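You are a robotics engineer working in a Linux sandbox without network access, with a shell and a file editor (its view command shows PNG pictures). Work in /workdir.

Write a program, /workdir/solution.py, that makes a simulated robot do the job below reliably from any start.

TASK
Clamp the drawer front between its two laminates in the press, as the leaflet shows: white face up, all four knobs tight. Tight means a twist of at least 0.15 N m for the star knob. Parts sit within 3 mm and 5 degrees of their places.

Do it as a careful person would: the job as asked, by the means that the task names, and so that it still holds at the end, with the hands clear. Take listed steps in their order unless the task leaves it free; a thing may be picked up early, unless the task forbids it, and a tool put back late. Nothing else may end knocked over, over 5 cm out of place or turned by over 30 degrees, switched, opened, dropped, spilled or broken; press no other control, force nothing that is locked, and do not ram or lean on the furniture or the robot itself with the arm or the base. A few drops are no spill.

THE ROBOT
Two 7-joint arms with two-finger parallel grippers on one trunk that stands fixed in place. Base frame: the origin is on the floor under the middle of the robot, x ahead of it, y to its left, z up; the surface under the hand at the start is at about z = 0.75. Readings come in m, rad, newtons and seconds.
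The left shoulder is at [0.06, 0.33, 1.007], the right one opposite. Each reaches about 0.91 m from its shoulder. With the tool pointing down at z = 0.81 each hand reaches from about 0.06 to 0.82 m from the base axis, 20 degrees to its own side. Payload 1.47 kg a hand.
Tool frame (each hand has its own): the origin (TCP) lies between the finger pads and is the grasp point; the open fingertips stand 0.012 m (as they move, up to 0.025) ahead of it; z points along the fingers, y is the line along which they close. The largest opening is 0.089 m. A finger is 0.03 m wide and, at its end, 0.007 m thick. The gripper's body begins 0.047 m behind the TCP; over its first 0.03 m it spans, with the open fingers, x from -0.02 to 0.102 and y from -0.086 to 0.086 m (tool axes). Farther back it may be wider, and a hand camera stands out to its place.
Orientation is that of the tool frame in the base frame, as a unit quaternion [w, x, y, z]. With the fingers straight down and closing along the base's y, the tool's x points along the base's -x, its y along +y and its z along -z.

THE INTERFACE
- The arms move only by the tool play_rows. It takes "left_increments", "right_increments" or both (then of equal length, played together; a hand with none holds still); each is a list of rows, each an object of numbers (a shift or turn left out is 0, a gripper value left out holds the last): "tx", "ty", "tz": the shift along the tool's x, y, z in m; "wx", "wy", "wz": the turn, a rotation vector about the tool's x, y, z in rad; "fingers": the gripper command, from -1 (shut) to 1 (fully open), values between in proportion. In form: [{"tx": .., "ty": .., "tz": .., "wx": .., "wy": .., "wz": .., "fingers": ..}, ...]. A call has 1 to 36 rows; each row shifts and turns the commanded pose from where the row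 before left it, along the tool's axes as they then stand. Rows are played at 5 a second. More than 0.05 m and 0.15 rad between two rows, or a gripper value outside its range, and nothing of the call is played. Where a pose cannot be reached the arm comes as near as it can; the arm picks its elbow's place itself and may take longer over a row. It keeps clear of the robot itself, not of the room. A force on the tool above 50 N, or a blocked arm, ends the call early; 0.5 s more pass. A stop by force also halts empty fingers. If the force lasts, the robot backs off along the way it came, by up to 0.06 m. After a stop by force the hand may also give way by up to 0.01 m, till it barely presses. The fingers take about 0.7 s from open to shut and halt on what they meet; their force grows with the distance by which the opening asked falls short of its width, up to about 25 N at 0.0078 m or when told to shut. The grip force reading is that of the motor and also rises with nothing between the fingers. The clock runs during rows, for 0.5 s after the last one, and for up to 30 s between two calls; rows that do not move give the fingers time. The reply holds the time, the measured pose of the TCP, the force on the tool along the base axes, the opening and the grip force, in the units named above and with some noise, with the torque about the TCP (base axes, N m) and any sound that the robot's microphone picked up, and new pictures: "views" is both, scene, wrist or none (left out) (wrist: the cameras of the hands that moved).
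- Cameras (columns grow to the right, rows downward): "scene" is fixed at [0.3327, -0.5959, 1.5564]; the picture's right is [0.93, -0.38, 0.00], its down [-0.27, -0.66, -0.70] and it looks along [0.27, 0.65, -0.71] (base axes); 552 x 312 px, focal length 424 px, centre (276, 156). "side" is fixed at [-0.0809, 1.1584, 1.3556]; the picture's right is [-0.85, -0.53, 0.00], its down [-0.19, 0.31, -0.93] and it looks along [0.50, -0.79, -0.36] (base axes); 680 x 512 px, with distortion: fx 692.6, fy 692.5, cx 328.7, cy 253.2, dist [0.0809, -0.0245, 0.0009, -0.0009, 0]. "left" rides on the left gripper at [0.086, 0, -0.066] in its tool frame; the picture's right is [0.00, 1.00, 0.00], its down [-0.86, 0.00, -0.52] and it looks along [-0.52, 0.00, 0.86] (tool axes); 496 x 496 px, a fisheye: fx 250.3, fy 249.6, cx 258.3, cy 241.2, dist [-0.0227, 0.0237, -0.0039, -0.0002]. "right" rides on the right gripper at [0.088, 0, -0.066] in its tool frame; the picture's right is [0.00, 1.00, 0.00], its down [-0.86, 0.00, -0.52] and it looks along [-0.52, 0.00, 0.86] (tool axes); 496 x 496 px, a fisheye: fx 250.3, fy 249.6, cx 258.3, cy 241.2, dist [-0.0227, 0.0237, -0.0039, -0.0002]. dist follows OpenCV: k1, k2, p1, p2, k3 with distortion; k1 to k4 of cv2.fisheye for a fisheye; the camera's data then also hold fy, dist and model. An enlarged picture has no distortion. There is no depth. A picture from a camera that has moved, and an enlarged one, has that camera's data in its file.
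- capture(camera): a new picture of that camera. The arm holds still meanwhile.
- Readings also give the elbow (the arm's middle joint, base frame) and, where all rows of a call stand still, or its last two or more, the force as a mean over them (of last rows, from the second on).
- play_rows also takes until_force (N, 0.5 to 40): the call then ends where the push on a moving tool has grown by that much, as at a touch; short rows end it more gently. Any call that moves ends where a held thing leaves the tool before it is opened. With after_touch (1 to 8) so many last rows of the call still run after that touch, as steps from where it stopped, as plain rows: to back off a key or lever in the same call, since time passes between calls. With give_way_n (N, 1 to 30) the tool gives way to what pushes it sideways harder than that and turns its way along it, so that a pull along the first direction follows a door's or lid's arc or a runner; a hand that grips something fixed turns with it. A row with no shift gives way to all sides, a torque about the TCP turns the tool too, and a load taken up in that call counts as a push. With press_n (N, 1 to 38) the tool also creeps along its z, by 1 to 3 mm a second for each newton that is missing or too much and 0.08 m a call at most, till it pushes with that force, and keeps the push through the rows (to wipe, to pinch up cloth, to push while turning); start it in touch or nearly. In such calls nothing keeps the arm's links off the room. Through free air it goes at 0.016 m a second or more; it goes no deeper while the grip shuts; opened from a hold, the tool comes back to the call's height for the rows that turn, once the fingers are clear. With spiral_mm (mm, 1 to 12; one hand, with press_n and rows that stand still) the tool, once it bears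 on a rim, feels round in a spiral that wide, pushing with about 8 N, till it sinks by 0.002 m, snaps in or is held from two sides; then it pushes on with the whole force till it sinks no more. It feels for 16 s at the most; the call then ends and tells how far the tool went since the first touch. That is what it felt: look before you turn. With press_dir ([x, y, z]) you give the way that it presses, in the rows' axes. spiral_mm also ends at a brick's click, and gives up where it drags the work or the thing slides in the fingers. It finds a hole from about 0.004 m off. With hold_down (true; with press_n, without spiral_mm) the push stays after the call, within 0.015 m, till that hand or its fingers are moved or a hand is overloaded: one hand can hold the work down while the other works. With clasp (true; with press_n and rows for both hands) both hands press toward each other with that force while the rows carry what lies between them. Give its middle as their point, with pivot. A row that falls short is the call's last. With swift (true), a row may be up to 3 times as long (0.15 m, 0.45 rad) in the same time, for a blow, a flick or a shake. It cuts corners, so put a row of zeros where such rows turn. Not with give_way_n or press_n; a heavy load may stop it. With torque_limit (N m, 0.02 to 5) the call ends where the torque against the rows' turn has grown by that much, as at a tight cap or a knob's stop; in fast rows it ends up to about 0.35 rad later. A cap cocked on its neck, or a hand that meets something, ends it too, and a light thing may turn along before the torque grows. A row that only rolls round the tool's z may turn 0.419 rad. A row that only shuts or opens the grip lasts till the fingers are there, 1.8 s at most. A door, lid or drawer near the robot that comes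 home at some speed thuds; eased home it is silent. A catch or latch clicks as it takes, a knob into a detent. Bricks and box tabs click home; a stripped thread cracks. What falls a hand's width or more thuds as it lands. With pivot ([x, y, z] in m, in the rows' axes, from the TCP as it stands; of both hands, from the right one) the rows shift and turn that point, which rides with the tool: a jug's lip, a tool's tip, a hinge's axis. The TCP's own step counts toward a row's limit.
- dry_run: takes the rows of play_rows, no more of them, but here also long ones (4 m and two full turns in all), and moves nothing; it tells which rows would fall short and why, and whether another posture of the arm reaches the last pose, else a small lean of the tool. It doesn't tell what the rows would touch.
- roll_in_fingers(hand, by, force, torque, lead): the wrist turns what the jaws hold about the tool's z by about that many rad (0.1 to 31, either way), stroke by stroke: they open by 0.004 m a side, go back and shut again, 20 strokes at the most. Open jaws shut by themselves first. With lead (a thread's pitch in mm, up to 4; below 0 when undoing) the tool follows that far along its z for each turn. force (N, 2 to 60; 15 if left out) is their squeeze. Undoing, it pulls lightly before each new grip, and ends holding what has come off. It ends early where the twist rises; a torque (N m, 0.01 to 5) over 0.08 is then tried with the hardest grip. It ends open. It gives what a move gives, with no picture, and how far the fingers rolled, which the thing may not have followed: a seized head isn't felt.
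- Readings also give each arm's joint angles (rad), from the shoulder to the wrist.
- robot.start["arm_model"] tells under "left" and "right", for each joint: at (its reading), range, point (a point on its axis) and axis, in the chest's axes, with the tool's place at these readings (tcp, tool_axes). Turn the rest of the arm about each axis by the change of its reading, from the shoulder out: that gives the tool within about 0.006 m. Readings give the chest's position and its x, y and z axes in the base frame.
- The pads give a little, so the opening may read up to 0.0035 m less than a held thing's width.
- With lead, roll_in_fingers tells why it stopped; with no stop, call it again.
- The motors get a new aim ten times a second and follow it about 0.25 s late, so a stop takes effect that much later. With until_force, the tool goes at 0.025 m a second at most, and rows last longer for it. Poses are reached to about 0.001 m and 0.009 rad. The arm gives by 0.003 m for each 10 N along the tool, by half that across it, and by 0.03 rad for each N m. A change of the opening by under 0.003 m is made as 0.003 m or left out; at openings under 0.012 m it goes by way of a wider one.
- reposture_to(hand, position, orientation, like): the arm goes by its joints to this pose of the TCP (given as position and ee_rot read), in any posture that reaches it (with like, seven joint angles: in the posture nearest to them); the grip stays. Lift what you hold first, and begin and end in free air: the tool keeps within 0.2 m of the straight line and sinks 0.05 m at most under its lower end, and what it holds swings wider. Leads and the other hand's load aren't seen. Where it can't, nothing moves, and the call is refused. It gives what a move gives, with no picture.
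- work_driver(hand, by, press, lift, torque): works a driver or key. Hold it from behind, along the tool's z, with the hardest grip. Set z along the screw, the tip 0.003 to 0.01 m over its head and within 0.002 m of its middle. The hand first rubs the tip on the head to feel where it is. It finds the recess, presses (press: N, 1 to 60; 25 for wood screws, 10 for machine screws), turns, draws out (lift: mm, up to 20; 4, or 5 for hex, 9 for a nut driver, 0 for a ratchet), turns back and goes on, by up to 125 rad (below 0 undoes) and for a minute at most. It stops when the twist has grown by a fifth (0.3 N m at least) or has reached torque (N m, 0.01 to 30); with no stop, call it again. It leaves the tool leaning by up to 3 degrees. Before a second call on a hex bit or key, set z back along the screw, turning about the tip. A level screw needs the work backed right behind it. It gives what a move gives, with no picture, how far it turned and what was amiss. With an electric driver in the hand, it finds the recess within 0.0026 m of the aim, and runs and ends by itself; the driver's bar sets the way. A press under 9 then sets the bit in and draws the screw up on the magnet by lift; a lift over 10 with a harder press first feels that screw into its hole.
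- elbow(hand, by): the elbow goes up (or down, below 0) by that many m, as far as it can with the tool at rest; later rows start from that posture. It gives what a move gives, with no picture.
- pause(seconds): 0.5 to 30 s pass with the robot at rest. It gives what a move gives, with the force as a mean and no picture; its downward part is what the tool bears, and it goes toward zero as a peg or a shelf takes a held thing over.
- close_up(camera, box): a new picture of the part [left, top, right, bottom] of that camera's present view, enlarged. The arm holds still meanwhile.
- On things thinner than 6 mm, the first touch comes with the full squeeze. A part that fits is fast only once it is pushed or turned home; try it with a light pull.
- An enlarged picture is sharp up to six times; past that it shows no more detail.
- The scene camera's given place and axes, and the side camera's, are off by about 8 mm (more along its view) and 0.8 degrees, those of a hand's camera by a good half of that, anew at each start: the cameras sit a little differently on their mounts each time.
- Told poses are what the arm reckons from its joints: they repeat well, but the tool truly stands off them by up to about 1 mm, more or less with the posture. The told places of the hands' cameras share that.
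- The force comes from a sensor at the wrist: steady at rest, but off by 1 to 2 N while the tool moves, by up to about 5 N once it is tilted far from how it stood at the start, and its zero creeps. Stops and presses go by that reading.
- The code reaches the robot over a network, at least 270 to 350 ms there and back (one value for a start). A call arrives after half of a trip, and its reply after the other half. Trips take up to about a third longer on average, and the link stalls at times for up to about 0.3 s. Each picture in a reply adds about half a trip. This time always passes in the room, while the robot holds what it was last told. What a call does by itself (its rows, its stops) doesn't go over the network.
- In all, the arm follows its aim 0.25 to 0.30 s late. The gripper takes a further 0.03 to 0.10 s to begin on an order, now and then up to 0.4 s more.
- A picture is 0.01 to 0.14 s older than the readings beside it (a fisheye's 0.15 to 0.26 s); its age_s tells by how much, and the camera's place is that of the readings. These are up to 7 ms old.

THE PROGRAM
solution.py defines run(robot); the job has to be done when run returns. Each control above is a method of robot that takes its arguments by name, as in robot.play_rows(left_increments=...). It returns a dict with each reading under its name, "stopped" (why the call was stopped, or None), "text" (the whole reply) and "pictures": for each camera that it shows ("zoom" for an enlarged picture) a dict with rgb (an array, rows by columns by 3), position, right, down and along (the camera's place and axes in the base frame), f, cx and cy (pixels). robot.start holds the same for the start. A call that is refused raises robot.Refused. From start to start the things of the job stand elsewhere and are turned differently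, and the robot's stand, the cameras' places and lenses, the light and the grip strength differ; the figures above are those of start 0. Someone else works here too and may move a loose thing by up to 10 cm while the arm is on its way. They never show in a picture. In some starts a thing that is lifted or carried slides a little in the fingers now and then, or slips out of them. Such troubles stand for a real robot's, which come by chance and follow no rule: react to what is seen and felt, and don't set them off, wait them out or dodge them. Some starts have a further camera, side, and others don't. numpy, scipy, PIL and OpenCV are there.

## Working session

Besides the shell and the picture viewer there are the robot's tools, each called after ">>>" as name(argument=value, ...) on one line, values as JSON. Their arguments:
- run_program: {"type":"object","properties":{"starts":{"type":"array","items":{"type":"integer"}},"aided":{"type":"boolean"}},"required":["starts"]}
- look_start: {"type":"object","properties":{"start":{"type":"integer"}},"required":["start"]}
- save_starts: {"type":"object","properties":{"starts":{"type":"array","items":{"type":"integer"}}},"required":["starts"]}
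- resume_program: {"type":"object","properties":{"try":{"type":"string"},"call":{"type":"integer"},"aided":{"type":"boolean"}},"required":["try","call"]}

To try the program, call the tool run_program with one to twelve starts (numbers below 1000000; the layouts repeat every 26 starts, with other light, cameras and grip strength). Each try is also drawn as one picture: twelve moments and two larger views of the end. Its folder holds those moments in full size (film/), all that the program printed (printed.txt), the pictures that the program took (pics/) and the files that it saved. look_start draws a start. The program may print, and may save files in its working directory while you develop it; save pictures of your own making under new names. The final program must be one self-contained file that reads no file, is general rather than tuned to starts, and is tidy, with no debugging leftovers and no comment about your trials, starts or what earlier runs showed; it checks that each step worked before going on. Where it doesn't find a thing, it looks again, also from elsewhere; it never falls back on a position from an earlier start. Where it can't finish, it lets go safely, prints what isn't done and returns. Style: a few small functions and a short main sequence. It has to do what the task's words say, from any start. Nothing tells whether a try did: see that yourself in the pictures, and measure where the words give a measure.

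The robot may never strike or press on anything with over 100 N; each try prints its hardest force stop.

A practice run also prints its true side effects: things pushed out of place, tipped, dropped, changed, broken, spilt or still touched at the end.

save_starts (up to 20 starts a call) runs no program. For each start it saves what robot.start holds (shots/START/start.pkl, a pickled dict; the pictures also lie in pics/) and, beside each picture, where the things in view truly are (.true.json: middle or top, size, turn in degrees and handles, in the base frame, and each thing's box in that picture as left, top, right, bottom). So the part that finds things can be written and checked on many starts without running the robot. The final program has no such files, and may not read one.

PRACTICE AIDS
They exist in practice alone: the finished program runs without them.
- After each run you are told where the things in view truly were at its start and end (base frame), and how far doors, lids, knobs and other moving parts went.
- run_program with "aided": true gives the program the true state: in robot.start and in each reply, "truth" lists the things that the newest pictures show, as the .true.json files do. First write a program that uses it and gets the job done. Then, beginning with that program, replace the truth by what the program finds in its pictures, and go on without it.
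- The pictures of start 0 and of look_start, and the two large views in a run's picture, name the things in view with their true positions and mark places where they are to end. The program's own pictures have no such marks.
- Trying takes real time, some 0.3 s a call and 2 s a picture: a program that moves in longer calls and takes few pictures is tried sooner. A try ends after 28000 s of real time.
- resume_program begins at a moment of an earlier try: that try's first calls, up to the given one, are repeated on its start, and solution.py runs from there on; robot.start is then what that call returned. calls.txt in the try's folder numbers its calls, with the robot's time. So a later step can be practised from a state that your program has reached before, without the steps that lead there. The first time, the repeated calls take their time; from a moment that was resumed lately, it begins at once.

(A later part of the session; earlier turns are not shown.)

```bash
cd /workdir; sed -n 1,300p dev/c_job.py
```

```text
# ---------------------------------------------------------------- finding things

class Bench:
    """The arms, and what is known of the press and the parts."""

    def __init__(self, robot):
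        self.arms = [Arm(robot, "left"), Arm(robot, "right")]
        self.press = None
        self.loose = []
        self.fitted = []    # their poses are in the press's frame
        self.trail = None   # where the part that is due was last known to be
        self.tried = []     # the tool's poses at which that part was taken, slid or put down
        self.lost = {}      # how many things of each part the last hunt didn't find

    def use(self, arm):
        for other in self.arms:
            if other is not arm:
                other.park()
        return arm

    def nearest_arm(self, point):
        return self.use(min(self.arms, key=lambda arm: norm((point - arm.shoulder)[:2]) + 0.03 * arm.parked))

    def settled(self):
        """The things that stay where they are."""
        return [Thing(FIXTURES, self.press)] + [Thing(thing.part, self.press @ thing.pose) for thing in self.fitted]

    def around(self, but=None):
        """What the hand must keep off; the room under a fitted knob can't be entered from above."""
        shafts = [Thing(KNOB, raised(t.pose, z)) for t in self.settled() if t.part is KNOB for z in (-0.02, -0.04)]
        things = [thing for thing in self.settled() + shafts + self.loose if thing is not but]
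        return Surroundings(things, moved(self.press, KEEP_OFF), self.tried)

    def at_hand(self, part):
        return [thing for thing in self.loose if thing.part is part]

    def missing(self, part):
        return sum(kind is part for kind, _ in STEPS[len(self.fitted):]) - len(self.at_hand(part))

    def forget(self, thing):
        self.loose.remove(thing)
        self.trail = thing.middle()

    def turn_to(self, part):
        self.trail, self.tried = np.mean([thing.middle() for thing in self.at_hand(part)] or tiles(self), axis=0), []

    def over_board(self, thing, margin=0.0):
        x, y, _ = moved(inv(self.press), thing.middle())
        return margin - 0.12 < x and abs(y) < 0.37 - margin

    def near_rim(self, thing, margin):
        return self.over_board(thing, -margin) and not self.over_board(thing, margin)

    def may_lie(self, thing):
        """Whether there is something to lie on at the thing's place and height."""
        in_press = (abs(moved(inv(self.press), thing.middle())[:2]) < [0.07, 0.105]).all()
        on_ground = self.over_board(thing) == (thing.pose[2, 3] > TABLE + 0.005) or self.near_rim(thing, 0.004)
        return on_ground and not in_press


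def find_press(bench):
    for x, y in product((0.60, 0.48, 0.72), (0.12, 0.30, -0.06, -0.24, 0.48, -0.42)):
        point = np.array([x, y, BOARD])
        arm = bench.nearest_arm(point)
        arm.overlook(point, 0.33)
        bench.press = spot_press(arm.look_round(point, 0.23), point, 0.14)
        if bench.press is not None:
            return
    raise Unfinished("the press wasn't found")


def calibrate_arm(bench, arm):
    """Finds how the hand's camera sits, by looking at the press from several places and turns of the hand."""
    sightings = []
    for swing, y in ((2.1, 0), (1.1, 0), (0, 0.06), (0, -0.06), (-1.1, 0), (-2.1, 0), (-1.6, 0), (-0.5, 0), (0.5, 0), (1.6, 0)):
        bench.use(arm).overlook(moved(bench.press, [0, y, 0]), 0.26, swing)
        view = arm.look(moved(bench.press, PRESS.points), 0.02)
        seen = spot_press(view, bench.press[:3, 3], 0.04)
        if seen is not None:
            sightings.append((view, seen))
        if len(sightings) == 6:
            break
    if len(sightings) < 3:
        raise Unfinished(f"the {arm.side} camera doesn't make out the press")
    arm.mount, bench.press = calibrate(sightings)


def tiles(bench, rows=(-0.11, 0.01, 0.13)):
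    return [moved(bench.press, [x, y, 0]) for k, y in enumerate((0.28, 0.12, -0.06, -0.22, -0.37)) for x in rows[::(-1) ** k]]


def glance(bench, parts, point):
    """Things of those parts that lie flat on their usual ground round a point, as one look from above shows them."""
    arm = bench.nearest_arm(point)
    arm.overlook(point, 0.27)
    view = arm.look_round(np.r_[point[:2], BOARD], 0.16)
    found = [thing for part in parts for z in LEVELS[part]
             for thing in detect(view, part, np.r_[point[:2], z], 0.16, 6, bench.settled())]
    return distinct([thing for thing in found if bench.may_lie(thing) and view.shows(thing.points()).mean() > 0.9])


def views_round(bench, point, swings, span):
    """Views of a point on a slant, with the hand at each of those turns."""
    arm, views = bench.nearest_arm(point), []
    for swing in swings:
        arm.overlook(point, 0.26, swing * arm.sign, 0.12 if abs(swing) > 0.5 else 0.0)
        views.append(arm.look_round(point, span))
    return views


def scrutinize(bench, parts, point):
    """Things of those parts round a point, in any pose and on any ground."""
    views = views_round(bench, np.r_[point[:2], BOARD + 0.02], (0, 1.7, -2.2), 0.14)
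    return [thing for part in parts for thing in locate(views, part, point, 0.12, bench.settled())]


def verified(bench, guess):
    """A guessed thing as fresh views from three sides show it, or None."""
    part, others = guess.part, bench.settled()
    views = views_round(bench, guess.middle(), (-1.0, 0.9, 2.6), part.radius + 0.02)
    thing = fit(views, part, guess.pose, ADRIFT, 0.003, others)
    if clarity(views, thing, others) < (0.33 if part.round else 0.45) or not plausible(thing, views[0], others):
        return None
    if thing.pose[2, 2] < 0 and part is not KNOB:
        thing.pose = thing.pose @ frame(z=part.height, roll=np.pi)
    if norm(thing.pose[2, :2]) * part.radius < 0.0012 and thing.pose[2, 2] > 0:
        x, y, z = thing.pose[:3, 3]
        z = next((level for level in (TABLE, BOARD, RISERS) if abs(level - z) < 0.004), z)
        thing.pose = frame(x, y, z, heading(thing.pose[:, 0]))
    return thing


def hunt(bench, part, seat):
    """Looks ever farther afield and ever more closely till the things of a part are found."""
    def in_seat(*_):
        return [Thing(part, bench.press @ seat)] if norm((bench.trail - bench.press[:3, 3])[:2]) < 0.15 else []

    def wanting():
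        return bench.missing(part) > bench.lost.get(part, 0) or not bench.at_hand(part)

    places = sorted(tiles(bench) + tiles(bench, [-0.28]), key=lambda point: norm(point - bench.trail))
    for search, point in [*product((in_seat, glance, scrutinize), [bench.trail]), *product((glance, scrutinize), places)]:
        guessed = search(bench, [part], point) if wanting() else []
        for guess in [g for g in guessed if not any(t.holds_middle_of(g) for t in bench.at_hand(part))][:3]:
            thing = verified(bench, guess) if wanting() else None
            if thing:
                bench.loose = distinct(bench.loose + [thing])
    bench.lost[part] = max(0, bench.missing(part))


def survey(bench):
    """Finds all the parts before any is touched. By the board's rim, one view doesn't tell what a thing lies on."""
    for point in tiles(bench):
        bench.loose = distinct(bench.loose + glance(bench, LEVELS, point))
    bench.loose = distinct(filter(None, [verified(bench, t) if bench.near_rim(t, 0.016) else t for t in bench.loose]))
    for part, seat in dict(STEPS).items():
        bench.turn_to(part)
        hunt(bench, part, seat)


# ---------------------------------------------------------------- planning

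# Swing, lean and roll of a hand that tips a thing; each keeps the wrist bent.
TIPPINGS = [(1.5, 0.85, 0), (-1.5, 0.85, 0), (0, -0.55, 0), (1.5, -0.55, 0), (-1.5, -0.55, 0), (0, 0, 0.9), (0, 0, -0.9)]
# Lean of shut fingers that slide a thing, and how far off the middle of its top they bear.
TOUCHES = [*product([0], (0, -0.011, 0.011, -0.018, 0.018), (0, -0.009, 0.009)), (0.3, 0.015, 0), (0.6, 0.015, 0)]
ALL_ROUND = np.arange(12) * np.pi / 6


@dataclass
class Plan:
    arm: Arm
    thing: Thing
    grasp: np.ndarray
    direct: bool    # whether the grasp also serves for fitting the thing
    roomy: bool
    merit: float


def free_spots(bench, thing):
    """Where a thing can be left and taken up again: a slab on risers, anything thick on the table before the board."""
    spots = [frame(x, y, RISERS - BOARD) for x, y in RISER_PLACES if thing.part in COLOURS]
    spots += [frame(-0.175, y, TABLE - BOARD, np.pi / 2) for y in (-0.05, 0.03, 0.11, -0.13) if thing.part.tips > 0]
    return [bench.press @ spot for spot in spots if not any(
        Thing(thing.part, bench.press @ spot).cuts(other, -0.01) for other in bench.loose if other is not thing)]


def tipped(around, arm, part, grasp, spot, tipping):
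    """A (merit, tool's pose) for standing a part on its edge at the spot, so that it falls upright or nearer to it."""
    (swing, lean, roll), width = tipping, width_of(part, grasp)
    tool = tool_at(0, 0, 0, heading(spot[:3, 3] - arm.shoulder) + swing, lean) @ frame(roll=roll)
    held = Thing(part, tool @ inv(grasp))
    lowest = np.vstack([held.points(), hand_corners(tool, width + 0.002)])[:, 2].min()
    tool[:3, 3] = spot[:3, 3] - [*held.middle()[:2], lowest]
    merit, fall = around.merit(arm, raised(tool, 0.005), width + GAP), held.middle()[2] - lowest
    askew = np.arccos(np.clip(held.pose[2, 2] if part is KNOB else abs(held.pose[2, 2]), -1, 1))
    if merit < 0:
        return -1.0, tool
    return 15 + 0.2 * merit - 2.5 * askew - (40 + 100 * abs(roll)) * fall - 0.3 * around.tries(tool), tool


def way_to_leave(around, arm, part, grasp, spots):
    """The best (merit, tool's pose) for putting a part down: upright, or else tipped."""
    options = [(-1.0, None)]
    for spot in spots:
        merit, turn = around.best_spin(arm, Thing(part, spot), grasp)
        options.append((merit + 15 * (merit > 0), spot @ turn @ grasp))
    if max(merit for merit, _ in options) < 0:
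        options += [tipped(around, arm, part, grasp, spot, tipping) for spot, tipping in product(spots, TIPPINGS)]
    return max(options, key=lambda option: option[0])


def takings(bench, around, thing, odd):
    """A thing's usual or odd grasps that can be made, as (merit, arm, grasp): the best of each attitude and depth."""
    part, kinds = thing.part, {}
    grasps = odd_grasps(thing) if odd else [(grasp_of(part, *style), 0.0) for style in STYLES]
    for arm, (grasp, depth) in product(bench.arms, grasps):
        width = width_of(part, grasp)
        merit, turn = (around.merit(arm, thing.pose @ grasp, width + GAP), frame()) if odd else around.best_spin(arm, thing, grasp)
        tool = thing.pose @ turn @ grasp
        way_in = (around.room(backed(tool, by), width + GAP) > 0.001 for by in (0.018, 0.036, 0.055))
        if merit > 0 and around.tries(tool) < 2 and around.room(tool, width - 0.002) > 0 and all(way_in):
            off = moved(inv(tool), thing.middle())[0]
            kind = arm, depth, *grasp[2, :3].round(1), round(off / 0.007) * (part.round or not odd)
            merit += 40 * depth - 15 * abs(off) - 0.8 * around.tries(tool)
            kinds.setdefault(kind, []).append((merit, arm, turn @ grasp))
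    return [max(options, key=lambda option: option[0]) for options in kinds.values()]


def plans_for(bench, thing, seat, odd):
    """The ways to take a thing by which it can then be fitted, or at least be put down again."""
    part, around, spots = thing.part, bench.around(but=thing), free_spots(bench, thing)
    for taking, arm, grasp in takings(bench, around, thing, odd):
        fitting = around.best_spin(arm, Thing(part, bench.press @ seat), grasp)[0]
        leaving = fitting if fitting > 0 else way_to_leave(around, arm, part, grasp, spots)[0]
        if leaving > 0:
            roomy = around.room(thing.pose @ grasp, width_of(part, grasp) + GAP) > 0.004
            yield Plan(arm, thing, grasp, fitting > 0, roomy, taking + leaving)


def best_plan(bench, thing, seat):
    def rank(plan):
        return plan.roomy, plan.direct, plan.merit

    plans = list(plans_for(bench, thing, seat, odd=False))
    if not any(plan.roomy for plan in plans):
        plans += plans_for(bench, thing, seat, odd=True)
    return max(plans, key=rank, default=None)


def choose(bench, things, seat):
    """The plan to go on with, if any. Awkward things go first, as the press gets ever more in their way."""
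    plans = filter(None, [best_plan(bench, thing, seat) for thing in things])
    return max(plans, key=lambda plan: (plan.roomy, plan.direct, plan.merit * (-1) ** plan.roomy), default=None)


def shifts_for(bench, around, thing):
    """How a thing can slide, as (merit, shift): best to where it can be taken, else toward the board's near rim."""
    level = sorted(thing.pose[:3, :3].T, key=lambda axis: abs(axis[2]))[:2]
    for angle, length in product(ALL_ROUND, (0.025, 0.055, 0.09, 0.125)):
        shift = length * level_unit(angle) @ level
        way = [Thing(thing.part, frame(*k * shift + [0, 0, 0.002]) @ thing.pose) for k in np.linspace(0.1, 1, 10)]
        falls = bench.over_board(thing) and not bench.over_board(way[-1], 0.01)
        if not falls and not any(other.cuts(step, 0.001) for other, step in product(around.things, way)):
            slid = Thing(thing.part, frame(*shift) @ thing.pose)
            grasps = takings(bench, around, slid, odd=False) or takings(bench, around, slid, odd=True)
            yield max((grasp[0] for grasp in grasps), default=-4 - 30 * shift[0]) - 15 * length, shift


def touches_for(bench, around, thing):
    """The ways to set shut fingers on a thing's top, as (merit, arm, tool's pose)."""
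    steep = abs(thing.pose[2, :3]).argmax()
    top = thing.middle() + thing.pose[:3, steep] * np.sign(thing.pose[2, steep]) * np.ptp(thing.part.points[:, steep]) / 2
    for arm, yaw, (lean, x, y) in product(bench.arms, ALL_ROUND, TOUCHES):
        tool = tool_at(*top, yaw, lean) @ frame(x, y, -fingertip(0))
        merit = around.merit(arm, tool, 0)
        if merit > 0:
            yield merit - 25 * abs(x) - 60 * abs(y) - 0.8 * around.tries(tool), arm, tool


def best_slide(bench, thing):
    """The best way to slide a thing by a touch on its top, as (arm, tool's pose, shift), or None."""
    around = bench.around(but=thing)
    pairs = product(shifts_for(bench, around, thing), touches_for(bench, around, thing))
    for (_, shift), (_, arm, tool) in sorted(pairs, key=lambda pair: -pair[0][0] - pair[1][0]):
        if all(around.merit(arm, frame(*k * shift) @ tool, 0) > 0 for k in np.linspace(1, 0.1, 10)):
            return arm, tool, shift
    return None


# ---------------------------------------------------------------- moving things

SAGS = (0.0, 0.006, 0.009, 0.012)   # of a part in the fingers; one view can't tell a smaller one from a shift sideways


def look_again(bench, arm, thing):
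    """Renews a thing's pose from just above it."""
    part, view = thing.part, arm.look(thing.points(), 0.025)
```

```bash
cd /workdir; sed -n 301,600p dev/c_job.py; cat dev/d_dbg.py; cat dev/e0.py
```

```text
    if thing.pose[2, 2] > 0.999:
        found = detect(view, part, thing.pose[:3, 3], 0.02, 3, bench.settled())
    else:
        found = [fit([view], part, thing.pose, [0.001, 0.001, 0.0003, 0.003, 0.003, 0.03], 0.002, bench.settled())]
    if not found or found[0].score < 0.4:
        bench.forget(thing)
        raise Setback(f"the {part.name} isn't where it was seen")
    period, turn = 2 * np.pi / part.ways, heading((inv(thing.pose) @ found[0].pose)[:, 0])
    thing.pose = found[0].pose @ frame(yaw=-period * round(turn / period))


def pick(bench, plan):
    arm, thing, name = plan.arm, plan.thing, plan.thing.part.name
    width = width_of(thing.part, plan.grasp)
    bench.tried.append(thing.pose @ plan.grasp)
    bench.use(arm).travel(backed(thing.pose @ plan.grasp, 0.055), width + GAP)
    look_again(bench, arm, thing)
    tool = thing.pose @ plan.grasp
    if bench.around(but=thing).merit(arm, tool, width + GAP) < 0:
        raise Setback(f"the {name} needs another grasp")
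    arm.settle(backed(tool, 0.035))
    bench.forget(thing)
    arm.load = Thing(thing.part, inv(plan.grasp))
    if arm.lower(tool) > 0.002:
        raise Setback(f"the fingers met something on their way to the {name}")
    arm.jaws(width - 0.009)
    if not arm.holds():
        raise Setback(f"the fingers didn't get the {name}")


def set_down(bench, arm):
    """Leaves the held part where it can be taken afresh."""
    part, grasp = arm.load.part, inv(arm.load.pose)
    tool = way_to_leave(bench.around(), arm, part, grasp, free_spots(bench, arm.load))[1]
    if tool is None:
        raise Unfinished(f"there is no place to put the {part.name} down")
    bench.tried.append(tool)
    arm.carry(raised(tool, 0.038), bench.around())
    arm.settle(raised(tool, 0.03))
    arm.lower(raised(tool, -0.003), 3)
    left = Thing(part, tool @ arm.load.pose)
    bench.trail = left.middle()
    arm.let_go()
    if left.pose[2, 2] > 0.999:
        bench.loose.append(left)


def in_hand(arm):
    """Notes how the held part really lies in the fingers; it may have slid down in them."""
    part, expected = arm.load.part, arm.tool @ arm.load.pose
    view = arm.look(moved(expected, part.points), 0.012)
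    fits = [fit([view], part, raised(expected, -sag), [0.004, 0.004, 0.001, 0.02, 0.02, 0.05]) for sag in SAGS]
    held = max(fits, key=lambda thing: thing.score - norm((thing.pose - expected)[:3, 3] * [30, 30, 10]))
    if held.score < 0.5 or not arm.holds():
        raise Setback(f"the {part.name} isn't in the hand as it was taken")
    arm.load = Thing(part, inv(arm.tool) @ held.pose)
    return held


def sight_press(bench, arm, held, seat):
    """The press's pose as this hand sees it from where it is; judged by the one stud that a ring goes on."""
    mark = Thing(STUD, bench.press @ frame(*seat[:2, 3])) if held.part.round else Thing(LOADED_PRESS, bench.press)
    view = arm.look(mark.points(), 0.008)
    seen = fit([view], mark.part, mark.pose, [0.002, 0.002, 0.0003, 0.002, 0.002, 0.01], 0.003, [held, *bench.settled()[1:]])
    return seen.pose @ inv(mark.pose) @ bench.press if seen.score > 0.45 else bench.press


def seat_by_feel(arm, goal, entry):
    """Lowers the held part to its goal, which lies that far under the way in. Tells whether it got there."""
    part = arm.load.part
    overhang = max(0.0, -moved(inv(arm.load.pose), [0, 0, fingertip(part.width)])[2])
    for force in (5, 9, 9):
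        short = arm.lower(raised(goal, -0.002), force) - 0.002
        if not arm.holds():
            raise Setback(f"the {part.name} left the fingers")
        if short > 0.55 * entry and part not in COLOURS:
            arm.feel_in()
            short = arm.tool[2, 3] - goal[2, 3]
            goal[:2, 3] = arm.tool[:2, 3]
        if short < 0.003 + 1.3 * overhang:
            return True
    return False


def insert(bench, arm, seat):
    """Puts the held part into its seat, given in the press's frame, and lets go of it there."""
    part = arm.load.part
    seat = seat @ bench.around().best_spin(arm, Thing(part, bench.press @ seat), inv(arm.load.pose))[1]
    entry = (GUIDE_TOP if part in COLOURS else STUD_TOP) - seat[2, 3]
    hover = STUD_TOP + (0.028 if part.round else 0.018) - seat[2, 3]
    for _ in range(3):
        arm.carry(raised(bench.press @ seat @ inv(arm.load.pose), hover), bench.around())
        goal = sight_press(bench, arm, in_hand(arm), seat) @ seat @ inv(arm.load.pose)
        arm.settle(raised(goal, entry + 0.004))
        if seat_by_feel(arm, goal, entry):
            bench.trail = (bench.press @ seat)[:3, 3]
            arm.let_go()
            return confirm(bench, arm, Thing(part, bench.press @ seat))
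    raise Setback(f"the {part.name} doesn't go down to its seat")


def confirm(bench, arm, meant):
    """Looks at a part that was just let go of in its seat."""
    view = arm.look(meant.points(), 0.012)
    seen = fit([view], meant.part, meant.pose, [0.002, 0.002, 0.001, 0.01, 0.01, 0.1], 0.002, [Thing(PRESS, bench.press)])
    if seen.score < 0.5 or not colour_fits(view, seen) or not seated(seen, meant.pose):
        raise Setback(f"the {meant.part.name} isn't seen in its seat")
    bench.loose.append(seen)


def seated(thing, seat):
    local = inv(seat) @ thing.pose
    square = thing.part.round or abs(local[1, 0]) < 0.05
    return square and local[2, 2] > (0.98 if thing.part.round else 0.998) and norm(local[:3, 3]) < 0.003


def free_hands(bench):
    """Puts down what a hand still holds after a setback, or opens it and draws it back."""
    for arm in bench.arms:
        if arm.load and arm.holds():
            set_down(bench, arm)
        elif arm.load:
            bench.trail = arm.tool[:3, 3]
            arm.let_go()


def slide(bench, thing, arm, tool, shift):
    bench.tried.append(tool)
    bench.use(arm).travel(raised(tool, 0.03), 0.0)
    arm.settle(raised(tool, 0.015))
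    bench.forget(thing)
    if arm.lower(raised(tool, -0.008), 3) > 0.003:
        arm.bear_down([STILL] * 3 + arm.rows_through([frame(*shift) @ arm.tool], 0.003), 4)
        bench.trail += shift
    arm.move(raised(arm.tool, 0.05))


def make_room(bench, things):
    """Frees one of the things that no grasp fits: slides it, or else takes its nearest loose neighbour away."""
    for thing in things:
        way = best_slide(bench, thing)
        if way:
            return slide(bench, thing, *way)
    thing = things[0]
    for other in sorted(bench.loose, key=lambda other: apart(other.pose, thing.pose)):
        near = apart(other.pose, thing.pose) < other.part.radius + thing.part.radius + 0.02
        plan = best_plan(bench, other, dict(STEPS)[other.part]) if near else None
        if plan:
            return pick(bench, plan)
    bench.forget(thing)
    raise Setback(f"no {thing.part.name} can be taken as it lies")


def install(bench, part, seat):
    """Brings a part into its seat, by way of a better place to take it from if need be."""
    for _ in range(4):
        free_hands(bench)
        hunt(bench, part, seat)
        things = [thing for thing in bench.at_hand(part) if thing.middle()[2] > BOARD + 0.03] or bench.at_hand(part)
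        if not things:
            raise Unfinished(f"no {part.name} is to be found")
        for thing in things:
            if seated(thing, bench.press @ seat):
                bench.loose.remove(thing)
                return bench.fitted.append(Thing(part, seat))
        plan = choose(bench, things, seat)
        if plan is None:
            make_room(bench, things)
            continue
        pick(bench, plan)
        if plan.direct:
            insert(bench, plan.arm, seat)
    raise Setback(f"the {part.name} isn't fitted yet")


# ---------------------------------------------------------------- tightening

SNUG, TIGHT = 0.15, 0.33    # N m
SWEEP = 2.4         # the wrist turns this far either way
PITCH = 0.00125     # of the studs' thread
SEATED = 0.0945     # height of a knob on the clamped stack, in the press's frame


def take_knob(bench, knob):
    """Brings an open hand down round a knob that sits on its stud, with the wrist wound back."""
    point = (bench.press @ knob.pose)[:3, 3]
    arm = bench.nearest_arm(point)
    tool = frame(*point, heading(point - arm.shoulder) + SWEEP) @ grasp_of(KNOB)
    arm.travel(raised(tool, 0.025), KNOB.width + GAP)
    arm.settle(raised(tool, 0.02))
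    arm.load = Thing(KNOB, inv(grasp_of(KNOB)))
    if arm.lower(tool) > 0.003:
        raise Setback("the fingers met something on their way to a knob")
    return arm


def prove_twist(arm, torque, idle):
    """Whether a held knob resists with that torque during a short further turn, in which the pads may ride over its lobes."""
    for _ in range(5):
        arm.play([{"wz": 0.04}] * 3 + [STILL] * 3)
        if arm.reply[arm.side + "_ft_torque"][2] - idle > torque:
            return True
    return False


def turn_knob(bench, knob, strokes, step, torque):
    """Turns a knob down in strokes of twelve steps till it resists with that torque. Tells whether it did so at once."""
    arm, turned, resists = take_knob(bench, knob), 0.0, False
    for _ in range(strokes):
        start, idle = arm.swing(arm.tool), arm.reply[arm.side + "_ft_torque"][2]
        arm.jaws(KNOB.width - 0.009)
        if not arm.holds():
            raise Setback("a knob isn't on its stud")
        free = arm.play([{"tz": 0.0024 * step}] + [{"wz": step}] * 12, torque_limit=torque)
        turned += start - arm.swing(arm.tool)
        if not free:
            resists = prove_twist(arm, 0.85 * torque, idle)
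            break
        arm.jaws(KNOB.width + GAP)
        arm.play([{"wz": -step}] * 12)
    knob.pose = frame(*knob.pose[:2, 3], max(SEATED, knob.pose[2, 3] - PITCH * turned / (2 * np.pi)))
    arm.let_go()
    return resists and turned < 0.6


def tighten(bench):
    """Runs the knobs down evenly, so that the bars stay level, and tightens them crosswise till none gives."""
    free_hands(bench)
    knobs, firm = [bench.fitted[i] for i in (-4, -1, -3, -2)], 0
    for strokes, knob in product((7, 3), knobs):
        turn_knob(bench, knob, strokes, 2 * SWEEP / 12, SNUG)
    for knob in knobs * 6:
        firm = firm + 1 if turn_knob(bench, knob, 3, 0.08, TIGHT) else 0
        if firm == len(knobs):
            return
    raise Unfinished("the knobs don't all hold their twist")


# ---------------------------------------------------------------- the job

def attempt(step, bench, *details):
    """Does a step, and takes it up again after each setback."""
    for _ in range(10):
        try:
            return step(bench, *details)
        except Setback as setback:
            print(f"Trying again: {setback}.")
    raise Unfinished("a step failed time and again")


def get_ready(bench):
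    for arm in bench.arms:
        arm.unfold(0.3 * arm.sign)
        arm.park()


def withdraw(bench):
    free_hands(bench)
    for arm in bench.arms:
        arm.park()


def run(robot):
    bench = Bench(robot)
    try:
        attempt(get_ready, bench)
        attempt(find_press, bench)
        for arm in reversed(bench.arms):
            attempt(calibrate_arm, bench, arm)
        attempt(survey, bench)
        for part, seat in STEPS:
            bench.turn_to(part)
            attempt(install, bench, part, seat)
        attempt(tighten, bench)
        print("The press is loaded and all four knobs are tight.")
    except (Unfinished, robot.Refused) as trouble:
        left = [f"fit a {part.name}" for part, _ in STEPS[len(bench.fitted):]] + ["tighten the knobs"]
        print(f"Stopped: {trouble}. Still to do: {', '.join(left)}.")
    try:
        attempt(withdraw, bench)
    except (Unfinished, robot.Refused) as trouble:
        print(f"The hands aren't clear: {trouble}.")


# ---- DEBUG
import pickle as _pk, time as _time, sys as _sys
np.set_printoptions(precision=4,suppress=True,linewidth=200)
_n=[0]
def ps(T): return '(%.4f %.4f %.4f y%.1f p%.1f r%.1f)'%(*T[:3,3],*Rotation.from_matrix(T[:3,:3]).as_euler('ZYX',degrees=True))
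TRUTH=[None]; BENCH=[None]; CAP=[3600]
def spy(robot):
    cu=robot.close_up
    t0=_time.time()
    def f(**k):
        if _time.time()-t0>CAP[0]: raise Unfinished('development time cap')
        r=cu(**k); TRUTH[0]=r.get('truth'); return r
    robot.close_up=f
def things(tr): return tr.get('things',tr) if isinstance(tr,dict) else (tr or [])
KEY={BROWN:'brown',FRONT:'plywood',WHITE:'white',BLOCK:'red',BAR:'clamping',SPACER:'spacer',KNOB:'star'}
def vs_truth(t):
    c=[x for x in things(TRUTH[0]) if KEY[t.part] in x['name']]
    if not c: return ''
    x=min(c,key=lambda x:norm(x['centre']-t.middle()))
    return 'TRUE d%s yaw %s tilt %s'%(((t.middle()-x['centre'])*1e3).round().astype(int).tolist(),x['yaw'],x['tilt'])
def caller(n=3): return _sys._getframe(n).f_code.co_name
_look=Arm.look
def _look2(self,points,margin):
    v=_look(self,points,margin); _n[0]+=1; v.n=_n[0]
    f=_sys._getframe(1); f=f.f_back if f.f_code.co_name=='look_round' else f
    f=f.f_back if f.f_code.co_name=='views_round' else f
    b=BENCH[0]
    _pk.dump(dict(rgb=cv2.imencode('.png',(v.image**2).round().astype(np.uint8))[1],told=v.told,mount=self.mount,tool=v.tool,opening=v.opening,focal=v.focal,centre=v.centre,side=self.side,by=f.f_code.co_name,points=np.mean(points,0),t=self.reply['t'],truth=TRUTH[0],press=b.press,fitted=[(t.part.name,t.pose) for t in b.fitted]),open('v%03d.pkl'%v.n,'wb'))
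    return v
Arm.look=_look2
def wrap(owner,name,after):
    f=getattr(owner,name) if owner else globals()[name]
    def g(*a,**k):
        r=f(*a,**k); after(r,*a,**k); return r
    setattr(owner,name,g) if owner else globals().__setitem__(name,g)
wrap(Bench,'__init__',lambda r,s,robot:(BENCH.__setitem__(0,s),spy(robot)))
wrap(None,'calibrate',lambda r,s:log('cal',len(s),untwist(r[0])*1000,ps(r[1])))
_LOG=open('log.txt','w')
def log(*a): print(*a,file=_LOG,flush=True)
_print=print
def print(*a,**k):
    _print(*a,**k)
    if 'file' not in k: log('PRINT',*a)
def now(): return 't%.0f'%max(x.reply['t'] for x in BENCH[0].arms)
def mm(T): return str((untwist(T)*[1e3,1e3,1e3,57.3,57.3,57.3]).round(1))
def _a(r,views,part,start,*a,**k):
    c=caller()
    if c in('look_again','verified','sight_press','confirm'): log('   fit',c,'v%d'%views[0].n,part.name,'%.2f'%r.score,mm(inv(start)@r.pose),ps(r.pose),vs_truth(r) if part in KEY else '')
wrap(None,'fit',_a)
def _a(r,view,part,centre,*a,**k):
    if caller()=='look_again': log('   det look_again','v%d'%view.n,part.name,['%.2f'%t.score+ps(t.pose)[:28]+vs_truth(t) for t in r[:2]])
wrap(None,'detect',_a)
def _a(r,b,parts,p):
    if len(parts)==1: log('   search',caller(),now(),'v%d'%_n[0],parts[0].name,p.round(3),['%.2f'%t.score+ps(t.pose)+vs_truth(t) for t in r[:5]])
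wrap(None,'glance',_a); wrap(None,'scrutinize',_a)
_ih=in_hand
def in_hand(arm):
    e=arm.load.pose; r=_ih(arm); log('   in_hand v%d'%_n[0],r.part.name,'%.2f'%r.score,mm(inv(e)@arm.load.pose),vs_truth(r)); return r
def _a(r,b,ts,seat):
    part=ts[0].part
    if r is None: log('NO PLAN',part.name,[ps(t.pose) for t in b.at_hand(part)]); return
    log('PLAN',now(),part.name,seat[:3,3],r.arm.side,ps(r.thing.pose),'tool',ps(r.thing.pose@r.grasp),'direct',r.direct,r.roomy,moved(inv(r.grasp),[0,0,part.height/2]).round(3))
wrap(None,'choose',_a)
wrap(Arm,'lower',lambda r,s,g,*a:log('   lower',caller(),'left %.1f'%(r*1e3),'xy',((s.tool-g)[:2,3]*1e3).round(1),s.reply[s.side+'_force'],s.opening,(s.reply['stopped'] or '')[:60]))
wrap(Arm,'settle',lambda r,s,g:log('   settle',mm(inv(g)@s.tool),'swing %.2f spare %.3f'%(s.swing(g),s.spare(g)),s.reply[s.side+'_joint angles']))
wrap(Arm,'feel_in',lambda r,s:log('   SPIRAL',s.reply['stopped'],[l for l in s.reply['text'].split('\n') if 'since' in l]))
def _a(r,s,reply):
    ex={k:v for k,v in reply.items() if not any(k.endswith(e) for e in ('position','ee_rot','force','torque','width','angles','elbow','axes','z of')) and not k.startswith('stopped') and k not in('t','text','pictures','truth','stopped','arm_model')}
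    if ex or (reply['stopped'] and 'as much as' not in reply['stopped'] and 'torque grew' not in reply['stopped']): log('   !! t%.0f'%reply['t'],s.side,ps(s.tool),s.opening,str(ex)[:300],reply['stopped'])
wrap(Arm,'note',_a)
wrap(None,'turn_knob',lambda r,b,k,*a:log('TURN',k.pose[:3,3],a,r,now()))
wrap(None,'prove_twist',lambda r,a,t,i:log('   twist %.2f at %.2f'%(a.reply[a.side+'_ft_torque'][2]-i,SWEEP-a.swing(a.tool))))
wrap(None,'slide',lambda r,b,t,a,tool,sh:log('SLIDE',now(),ps(t.pose),ps(tool),sh))
wrap(None,'set_down',lambda r,b,a:log('SETDOWN',now(),ps(a.tool)))
wrap(None,'install',lambda r,b,part,seat:(log('FITTED',len(b.fitted),part.name,now()),save_state(b,'s%d'%len(b.fitted))))
wrap(None,'survey',lambda r,b:([log('KNOWN',t.part.name,ps(t.pose),'%.2f'%t.score) for t in sorted(b.loose,key=lambda t:t.part.name)],save_state(b,'s0')))
wrap(Arm,'unfold',lambda r,s,*a:log('   unfold',s.side,a,s.reply[s.side+'_joint angles']))
def save_state(bench,name):
    L=lambda ts:[(t.part.name,t.pose,t.score) for t in ts]
    _pk.dump(dict(press=bench.press,loose=L(bench.loose),fitted=L(bench.fitted),trail=bench.trail,lost={p.name:n for p,n in bench.lost.items()},arms=[(a.lens,a.seat,a.mount,a.parked) for a in bench.arms],t=max(a.reply['t'] for a in bench.arms)),open(name+'.pkl','wb'))
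def load_state(robot,path):
    d=_pk.load(open('/workdir/runs/'+path+'.pkl','rb')); P={p.name:p for p in LEVELS}
    robot.start['pictures']={'left':d['arms'][0][0],'right':d['arms'][1][0]}
    b=Bench(robot); b.press=d['press']; b.loose,b.fitted=[[Thing(P[n],p,s) for n,p,s in d[k] if n in P] for k in('loose','fitted')]
    for a,x in zip(b.arms,d['arms']): a.lens,a.seat,a.mount,a.parked=x
    b.lost={p:d.get('lost',{}).get(p.name,0) for p in LEVELS}
    return b
def inject(robot,budget,rng,rows=lambda rng:int(rng.integers(1,24)) if rng.random()<0.85 else int(rng.integers(24,42))):
    """Opens the jaws at a random row of a carry (development only)."""
    play=robot.play_rows; st=dict(k=None)
    def f(**k):
        side='left' if 'left_increments' in k else 'right'; R=k[side+'_increments']; arm=BENCH[0].arms[side=='right']
        if not(arm.load and arm.holds() and budget.get(arm.load.part,0)>0) or 'fingers' in R[0] or 'spiral_mm' in k or 'torque_limit' in k:
            st['k']=None; return play(**k)
        if st['k'] is None: st['k']=rows(rng); st['n']=st['k']
        if st['k']>=len(R): st['k']-=len(R); return play(**k)
        i=st['k']; R=[dict(r) for r in R[:i+3]]; R[i].update(fingers(arm.width()+0.012)); budget[arm.load.part]-=1; st['k']=None
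        play(**{**k,side+'_increments':R}); r=dict(play(**{side+'_increments':[fingers(arm.width()-0.009)]}))
        tr=[(np.array(x['centre'])-BENCH[0].press[:3,3]).round(3).tolist()+[x['yaw'],x['tilt']] for c in (side,'scene') for x in things(robot.capture(camera=c).get('truth')) if KEY[arm.load.part] in x['name']]
        log('INJECT',arm.load.part.name,'row',st['n'],(np.array(r[side+'_position'])-BENCH[0].press[:3,3]).round(3),'->',tr[:4 if arm.load.part.round else 2 if arm.load.part is BAR else 1])
        r['stopped']='injected drop'; return r
    robot.play_rows=f
def prepare(robot):
    bench=Bench(robot); get_ready(bench); find_press(bench)
    for arm in bench.arms[::-1]: calibrate_arm(bench,arm)
    survey(bench); return bench
def go_on(bench,upto=15):
    t0=_time.time()
    try:
        for part,seat in STEPS[len(bench.fitted):upto]: bench.turn_to(part); attempt(install,bench,part,seat)
        if upto>14: attempt(tighten,bench)
    except Unfinished as e: print('UNFINISHED',e,len(bench.fitted)); save_state(bench,'end')
    attempt(withdraw,bench); print('real %.0f'%(_time.time()-t0))
def auto_state(robot,runs):
    import glob
    t=robot.start['t']
    for r in runs:
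        r,_,n=r.partition(':')
        if any(abs(float(l.split()[1])-t)<0.06 and n in('',l.split()[0]) for l in open('/workdir/runs/%s/calls.txt'%r) if l[:1].isdigit()):
            c=[(_pk.load(open(f,'rb'))['t'],f) for f in glob.glob('/workdir/runs/%s/[se]*.pkl'%r)]
            f=max(x for x in c if x[0]<=t+0.1)[1]; log('STATE',f)
            b=load_state(robot,f[len('/workdir/runs/'):-4])
            for a in b.arms: a.parked=a.tool[2,3]>1.03 and abs(a.tool[1,3])>0.48
            return b
_run=run
def run(robot):
    t0=_time.time(); _run(robot); save_state(BENCH[0],'end'); print('real %.0f'%(_time.time()-t0))
```

```bash
cd /workdir; for r in 033_start100 033_start124 035_start130 035_start137 035_start139 035_start123 033_start123; do echo == $r; grep -E "^(PLAN|FITTED|TURN|PRINT)" runs/$r/log.txt | awk '{ if ($1=="FITTED") printf "%s ", $NF; else if ($1=="TURN") printf "T%s ", $NF; else if ($1=="PRINT") printf "\n   %s\n", $0; else if (!p) {printf "first %s ", $2; p=1} }'; echo; wc -l runs/$r/calls.txt; done
```

```text
== 033_start100
first t225 t258 t291 t321 t355 t387 t417 t454 t482 t517 t552 t594 t622 t649 t675 Tt759 Tt840 Tt921 Tt1000 Tt1028 Tt1059 Tt1087 Tt1113 Tt1135 Tt1154 Tt1184 Tt1213 Tt1229 Tt1245 Tt1260 Tt1276 
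   PRINT The press is loaded and all four knobs are tight.

   PRINT real 2005

595 runs/033_start100/calls.txt
== 033_start124
first t195 t232 t260 t288 t318 t358 t386 t415 
   PRINT Trying again: the right arm was stopped: stopped in row 6 (right hand): the held thing left the tool; the commanded pose is now the measured one.
t498 t539 t570 t608 t640 t668 t692 Tt778 Tt863 Tt941 Tt1020 Tt1047 Tt1074 Tt1104 Tt1131 Tt1152 Tt1170 Tt1190 Tt1208 Tt1225 Tt1243 Tt1260 Tt1278 Tt1294 Tt1312 Tt1328 Tt1346 
   PRINT The press is loaded and all four knobs are tight.

   PRINT real 2152

631 runs/033_start124/calls.txt
== 035_start130
first t458 t497 t535 t567 t600 t644 t673 t711 t749 t786 t826 t865 t927 t966 t1000 Tt1088 Tt1172 Tt1258 Tt1345 Tt1374 Tt1412 Tt1436 Tt1464 Tt1491 Tt1512 Tt1546 Tt1571 Tt1592 Tt1613 Tt1634 Tt1650 Tt1667 
   PRINT The press is loaded and all four knobs are tight.

   PRINT real 3511

592 runs/035_start130/calls.txt
== 035_start137
first t482 t517 t546 t575 t608 
   PRINT Trying again: the bar isn't where it was seen.
t681 t712 t743 t776 t819 t864 t904 t932 
   PRINT Trying again: the knob needs another grasp.
t977 t1007 Tt1097 Tt1182 Tt1269 Tt1359 Tt1399 Tt1434 Tt1458 Tt1492 Tt1522 Tt1540 Tt1558 Tt1578 
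   PRINT The press is loaded and all four knobs are tight.

   PRINT real 3238

550 runs/035_start137/calls.txt
== 035_start139
first t458 t502 t532 t566 t597 t642 t676 t714 t750 t784 t834 t864 t898 t937 t970 Tt1063 Tt1150 Tt1238 Tt1325 Tt1356 Tt1396 Tt1429 Tt1460 Tt1497 Tt1515 Tt1546 Tt1579 Tt1596 Tt1614 Tt1633 Tt1656 Tt1676 Tt1694 Tt1711 Tt1732 
   PRINT The press is loaded and all four knobs are tight.

   PRINT real 3496

615 runs/035_start139/calls.txt
== 035_start123
first t431 t472 t508 t536 t568 t606 t634 t666 t718 t754 t796 t838 t865 t906 t936 Tt1026 Tt1112 Tt1196 Tt1282 Tt1323 Tt1357 Tt1389 Tt1417 Tt1446 Tt1463 Tt1483 Tt1503 
   PRINT The press is loaded and all four knobs are tight.

   PRINT real 3259

538 runs/035_start123/calls.txt
== 033_start123
first t193 t228 
   PRINT Trying again: the left arm was stopped: stopped in row 4 (left hand): the held thing left the tool; the commanded pose is now the measured one.
t294 t321 t347 t385 
   PRINT Trying again: the fingers didn't get the bar.
t451 t483 
   PRINT Trying again: the right arm was stopped: stopped in row 7 (right hand): the held thing left the tool; the commanded pose is now the measured one.
t552 t584 
   PRINT Trying again: the left arm was stopped: stopped in row 6 (left hand): the held thing left the tool; the commanded pose is now the measured one.
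t776 t820 t848 t879 t904 Tt987 Tt1065 Tt1144 Tt1222 Tt1242 Tt1267 Tt1290 Tt1318 Tt1345 Tt1366 Tt1388 Tt1406 Tt1421 Tt1436 Tt1452 Tt1467 Tt1486 Tt1502 Tt1518 Tt1538 Tt1556 Tt1575 Tt1590 Tt1608 Tt1626 Tt1642 Tt1659 Tt1673 
   PRINT Stopped: the knobs don't all hold their twist. Still to do: tighten the knobs.

   PRINT real 2669

781 runs/033_start123/calls.txt
```

```bash
cd /workdir; grep -h "PRINT" runs/035_*/log.txt | sort | uniq -c | sort -rn; df -h /workdir | tail -1; du -sh runs; head -30 runs/035_start130/calls.txt
```

```text
     10 PRINT The press is loaded and all four knobs are tight.
      3 PRINT Trying again: the spacer isn't where it was seen.
      3 PRINT Trying again: the knob needs another grasp.
      2 PRINT Trying again: the right arm was stopped: stopped in row 10 (right hand): the held thing left the tool; the commanded pose is now the measured one.
      1 PRINT real 3665
      1 PRINT real 3553
      1 PRINT real 3511
      1 PRINT real 3496
      1 PRINT real 3489
      1 PRINT real 3293
      1 PRINT real 3285
      1 PRINT real 3277
      1 PRINT real 3259
      1 PRINT real 3238
      1 PRINT Trying again: the right arm was stopped: stopped in row 6 (right hand): the held thing left the tool; the commanded pose is now the measured one.
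      1 PRINT Trying again: the right arm was stopped: stopped in row 5 (right hand): the held thing left the tool; the commanded pose is now the measured one.
      1 PRINT Trying again: the right arm was stopped: stopped in row 4 (right hand): the held thing left the tool; the commanded pose is now the measured one.
      1 PRINT Trying again: the right arm was stopped: stopped in row 17 (right hand): the held thing left the tool; the commanded pose is now the measured one.
      1 PRINT Trying again: the fingers didn't get the spacer.
      1 PRINT Trying again: the bar isn't where it was seen.
/dev/vda        252G  9.7G   72G  12% /
8.2G	runs
1 4.0 s reposture_to
2 6.0 s play_rows
3 9.8 s reposture_to
4 11.9 s play_rows
5 14.3 s reposture_to
6 16.8 s play_rows
7 17.1 s close_up
8 25.7 s play_rows
9 29.1 s reposture_to
10 31.1 s play_rows
11 31.5 s close_up
12 39.6 s play_rows
13 40.0 s close_up
14 46.5 s play_rows
15 46.8 s close_up
16 54.3 s play_rows
17 54.6 s close_up
18 62.8 s play_rows
19 63.1 s close_up
20 69.2 s play_rows
21 69.6 s close_up
22 74.1 s play_rows
23 78.0 s reposture_to
24 80.1 s play_rows
25 80.6 s close_up
26 89.3 s play_rows
27 89.9 s close_up
28 107.5 s play_rows
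29 108.2 s close_up
30 138.4 s play_rows
```

```bash
cd /workdir; for r in 033_start124 035_start130; do echo == $r; head -100 runs/$r/calls.txt | awk '{printf "%s:%.1f%s ", $1, $2-p, substr($4,1,1); p=$2} END {print ""}'; done; nproc; uptime; ps aux --sort=-%cpu | head -8
```

```text
== 033_start124
1:4.0r 2:2.1p 3:3.8r 4:2.1p 5:2.5r 6:2.5p 7:0.4c 8:5.3p 9:3.5r 10:2.1p 11:0.3c 12:5.0p 13:0.3c 14:4.9p 15:0.3c 16:4.3p 17:0.4c 18:5.7p 19:0.4c 20:4.4p 21:0.4c 22:6.7p 23:3.8r 24:1.9p 25:0.4c 26:4.4p 27:0.3c 28:4.9p 29:0.4c 30:4.0p 31:1.6r 32:1.9p 33:0.4c 34:5.7p 35:0.3c 36:4.5p 37:0.3c 38:7.1p 39:0.3c 40:4.2p 41:2.2r 42:1.7p 43:0.3c 44:4.6p 45:1.6r 46:1.9p 47:0.4c 48:4.8p 49:0.4c 50:4.2p 51:0.4c 52:4.5p 53:0.3c 54:4.8p 55:0.4c 56:4.2p 57:1.8r 58:1.7p 59:0.4c 60:4.4p 61:0.4c 62:6.2p 63:2.3r 64:2.1p 65:0.4c 66:4.4p 67:0.4c 68:4.5p 69:0.4c 70:4.4p 71:0.6c 72:4.3p 73:2.0r 74:1.7p 75:0.4c 76:4.3p 77:1.6r 78:1.9p 79:0.4c 80:5.3p 81:1.3p 82:2.5r 83:3.3p 84:0.4c 85:2.0p 86:1.6p 87:1.5p 88:3.3p 89:1.3p 90:4.6p 91:0.3c 92:0.7c 93:2.1p 94:3.3p 95:1.7p 96:1.7p 97:0.4c 98:4.8p 99:1.1p 100:0.4c 
== 035_start130
1:4.0r 2:2.0p 3:3.8r 4:2.1p 5:2.4r 6:2.5p 7:0.3c 8:8.6p 9:3.4r 10:2.0p 11:0.4c 12:8.1p 13:0.4c 14:6.5p 15:0.3c 16:7.5p 17:0.3c 18:8.2p 19:0.3c 20:6.1p 21:0.4c 22:4.5p 23:3.9r 24:2.1p 25:0.5c 26:8.7p 27:0.6c 28:17.6p 29:0.7c 30:30.2p 31:1.8r 32:2.2p 33:0.7c 34:27.1p 35:0.6c 36:22.8p 37:0.7c 38:35.6p 39:0.8c 40:16.0p 41:2.1r 42:1.9p 43:0.7c 44:15.7p 45:1.8r 46:2.0p 47:0.6c 48:20.7p 49:0.5c 50:19.6p 51:0.8c 52:17.6p 53:0.6c 54:16.1p 55:0.5c 56:4.2p 57:2.0r 58:2.0p 59:0.7c 60:16.7p 61:0.6c 62:13.8p 63:3.2r 64:3.0p 65:0.6c 66:7.7p 67:0.7c 68:12.8p 69:0.6c 70:6.4p 71:0.5c 72:3.7p 73:2.2r 74:1.9p 75:0.6c 76:6.0p 77:1.8r 78:2.1p 79:0.5c 80:5.5p 81:0.6c 82:4.7p 83:0.7c 84:4.4p 85:0.6c 86:4.9p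 87:1.4p 88:2.6r 89:3.4p 90:0.5c 91:2.7p 92:1.7p 93:3.5p 94:1.8p 95:5.2p 96:0.8c 97:0.9c 98:2.3p 99:3.5p 100:1.4p 
2
 23:05:50 up 15:42,  0 users,  load average: 0.01, 0.09, 1.16
USER       PID %CPU %MEM    VSZ   RSS TTY      STAT START   TIME COMMAND
root      7276  0.7  0.0      0     0 ?        I    22:13   0:23 [kdamond.0]
root         1  0.5  0.3  65936 13856 ?        S<Ll 07:23   4:52 /process_api --firecracker-init --addr 0.0.0.0:2024 --max-ws-buffer-size 32768 --block-local-connections --log-vsock-port 5002 --control-vsock-port 5001 --listen-vsock-port 2024 --tcp-readiness-only --auth-required
root     22975  0.1  0.0      0     0 ?        I    22:36   0:02 [kworker/0:0-cgroup_pidlist_destroy]
root        51  0.1  0.0      0     0 ?        S    07:23   0:57 [kswapd0]
root     20296  0.0  0.0      0     0 ?        I    22:54   0:00 [kworker/1:1-virtio_vsock]
root     24403  0.0  0.0      0     0 ?        I    22:59   0:00 [kworker/0:1-virtio_vsock]
```

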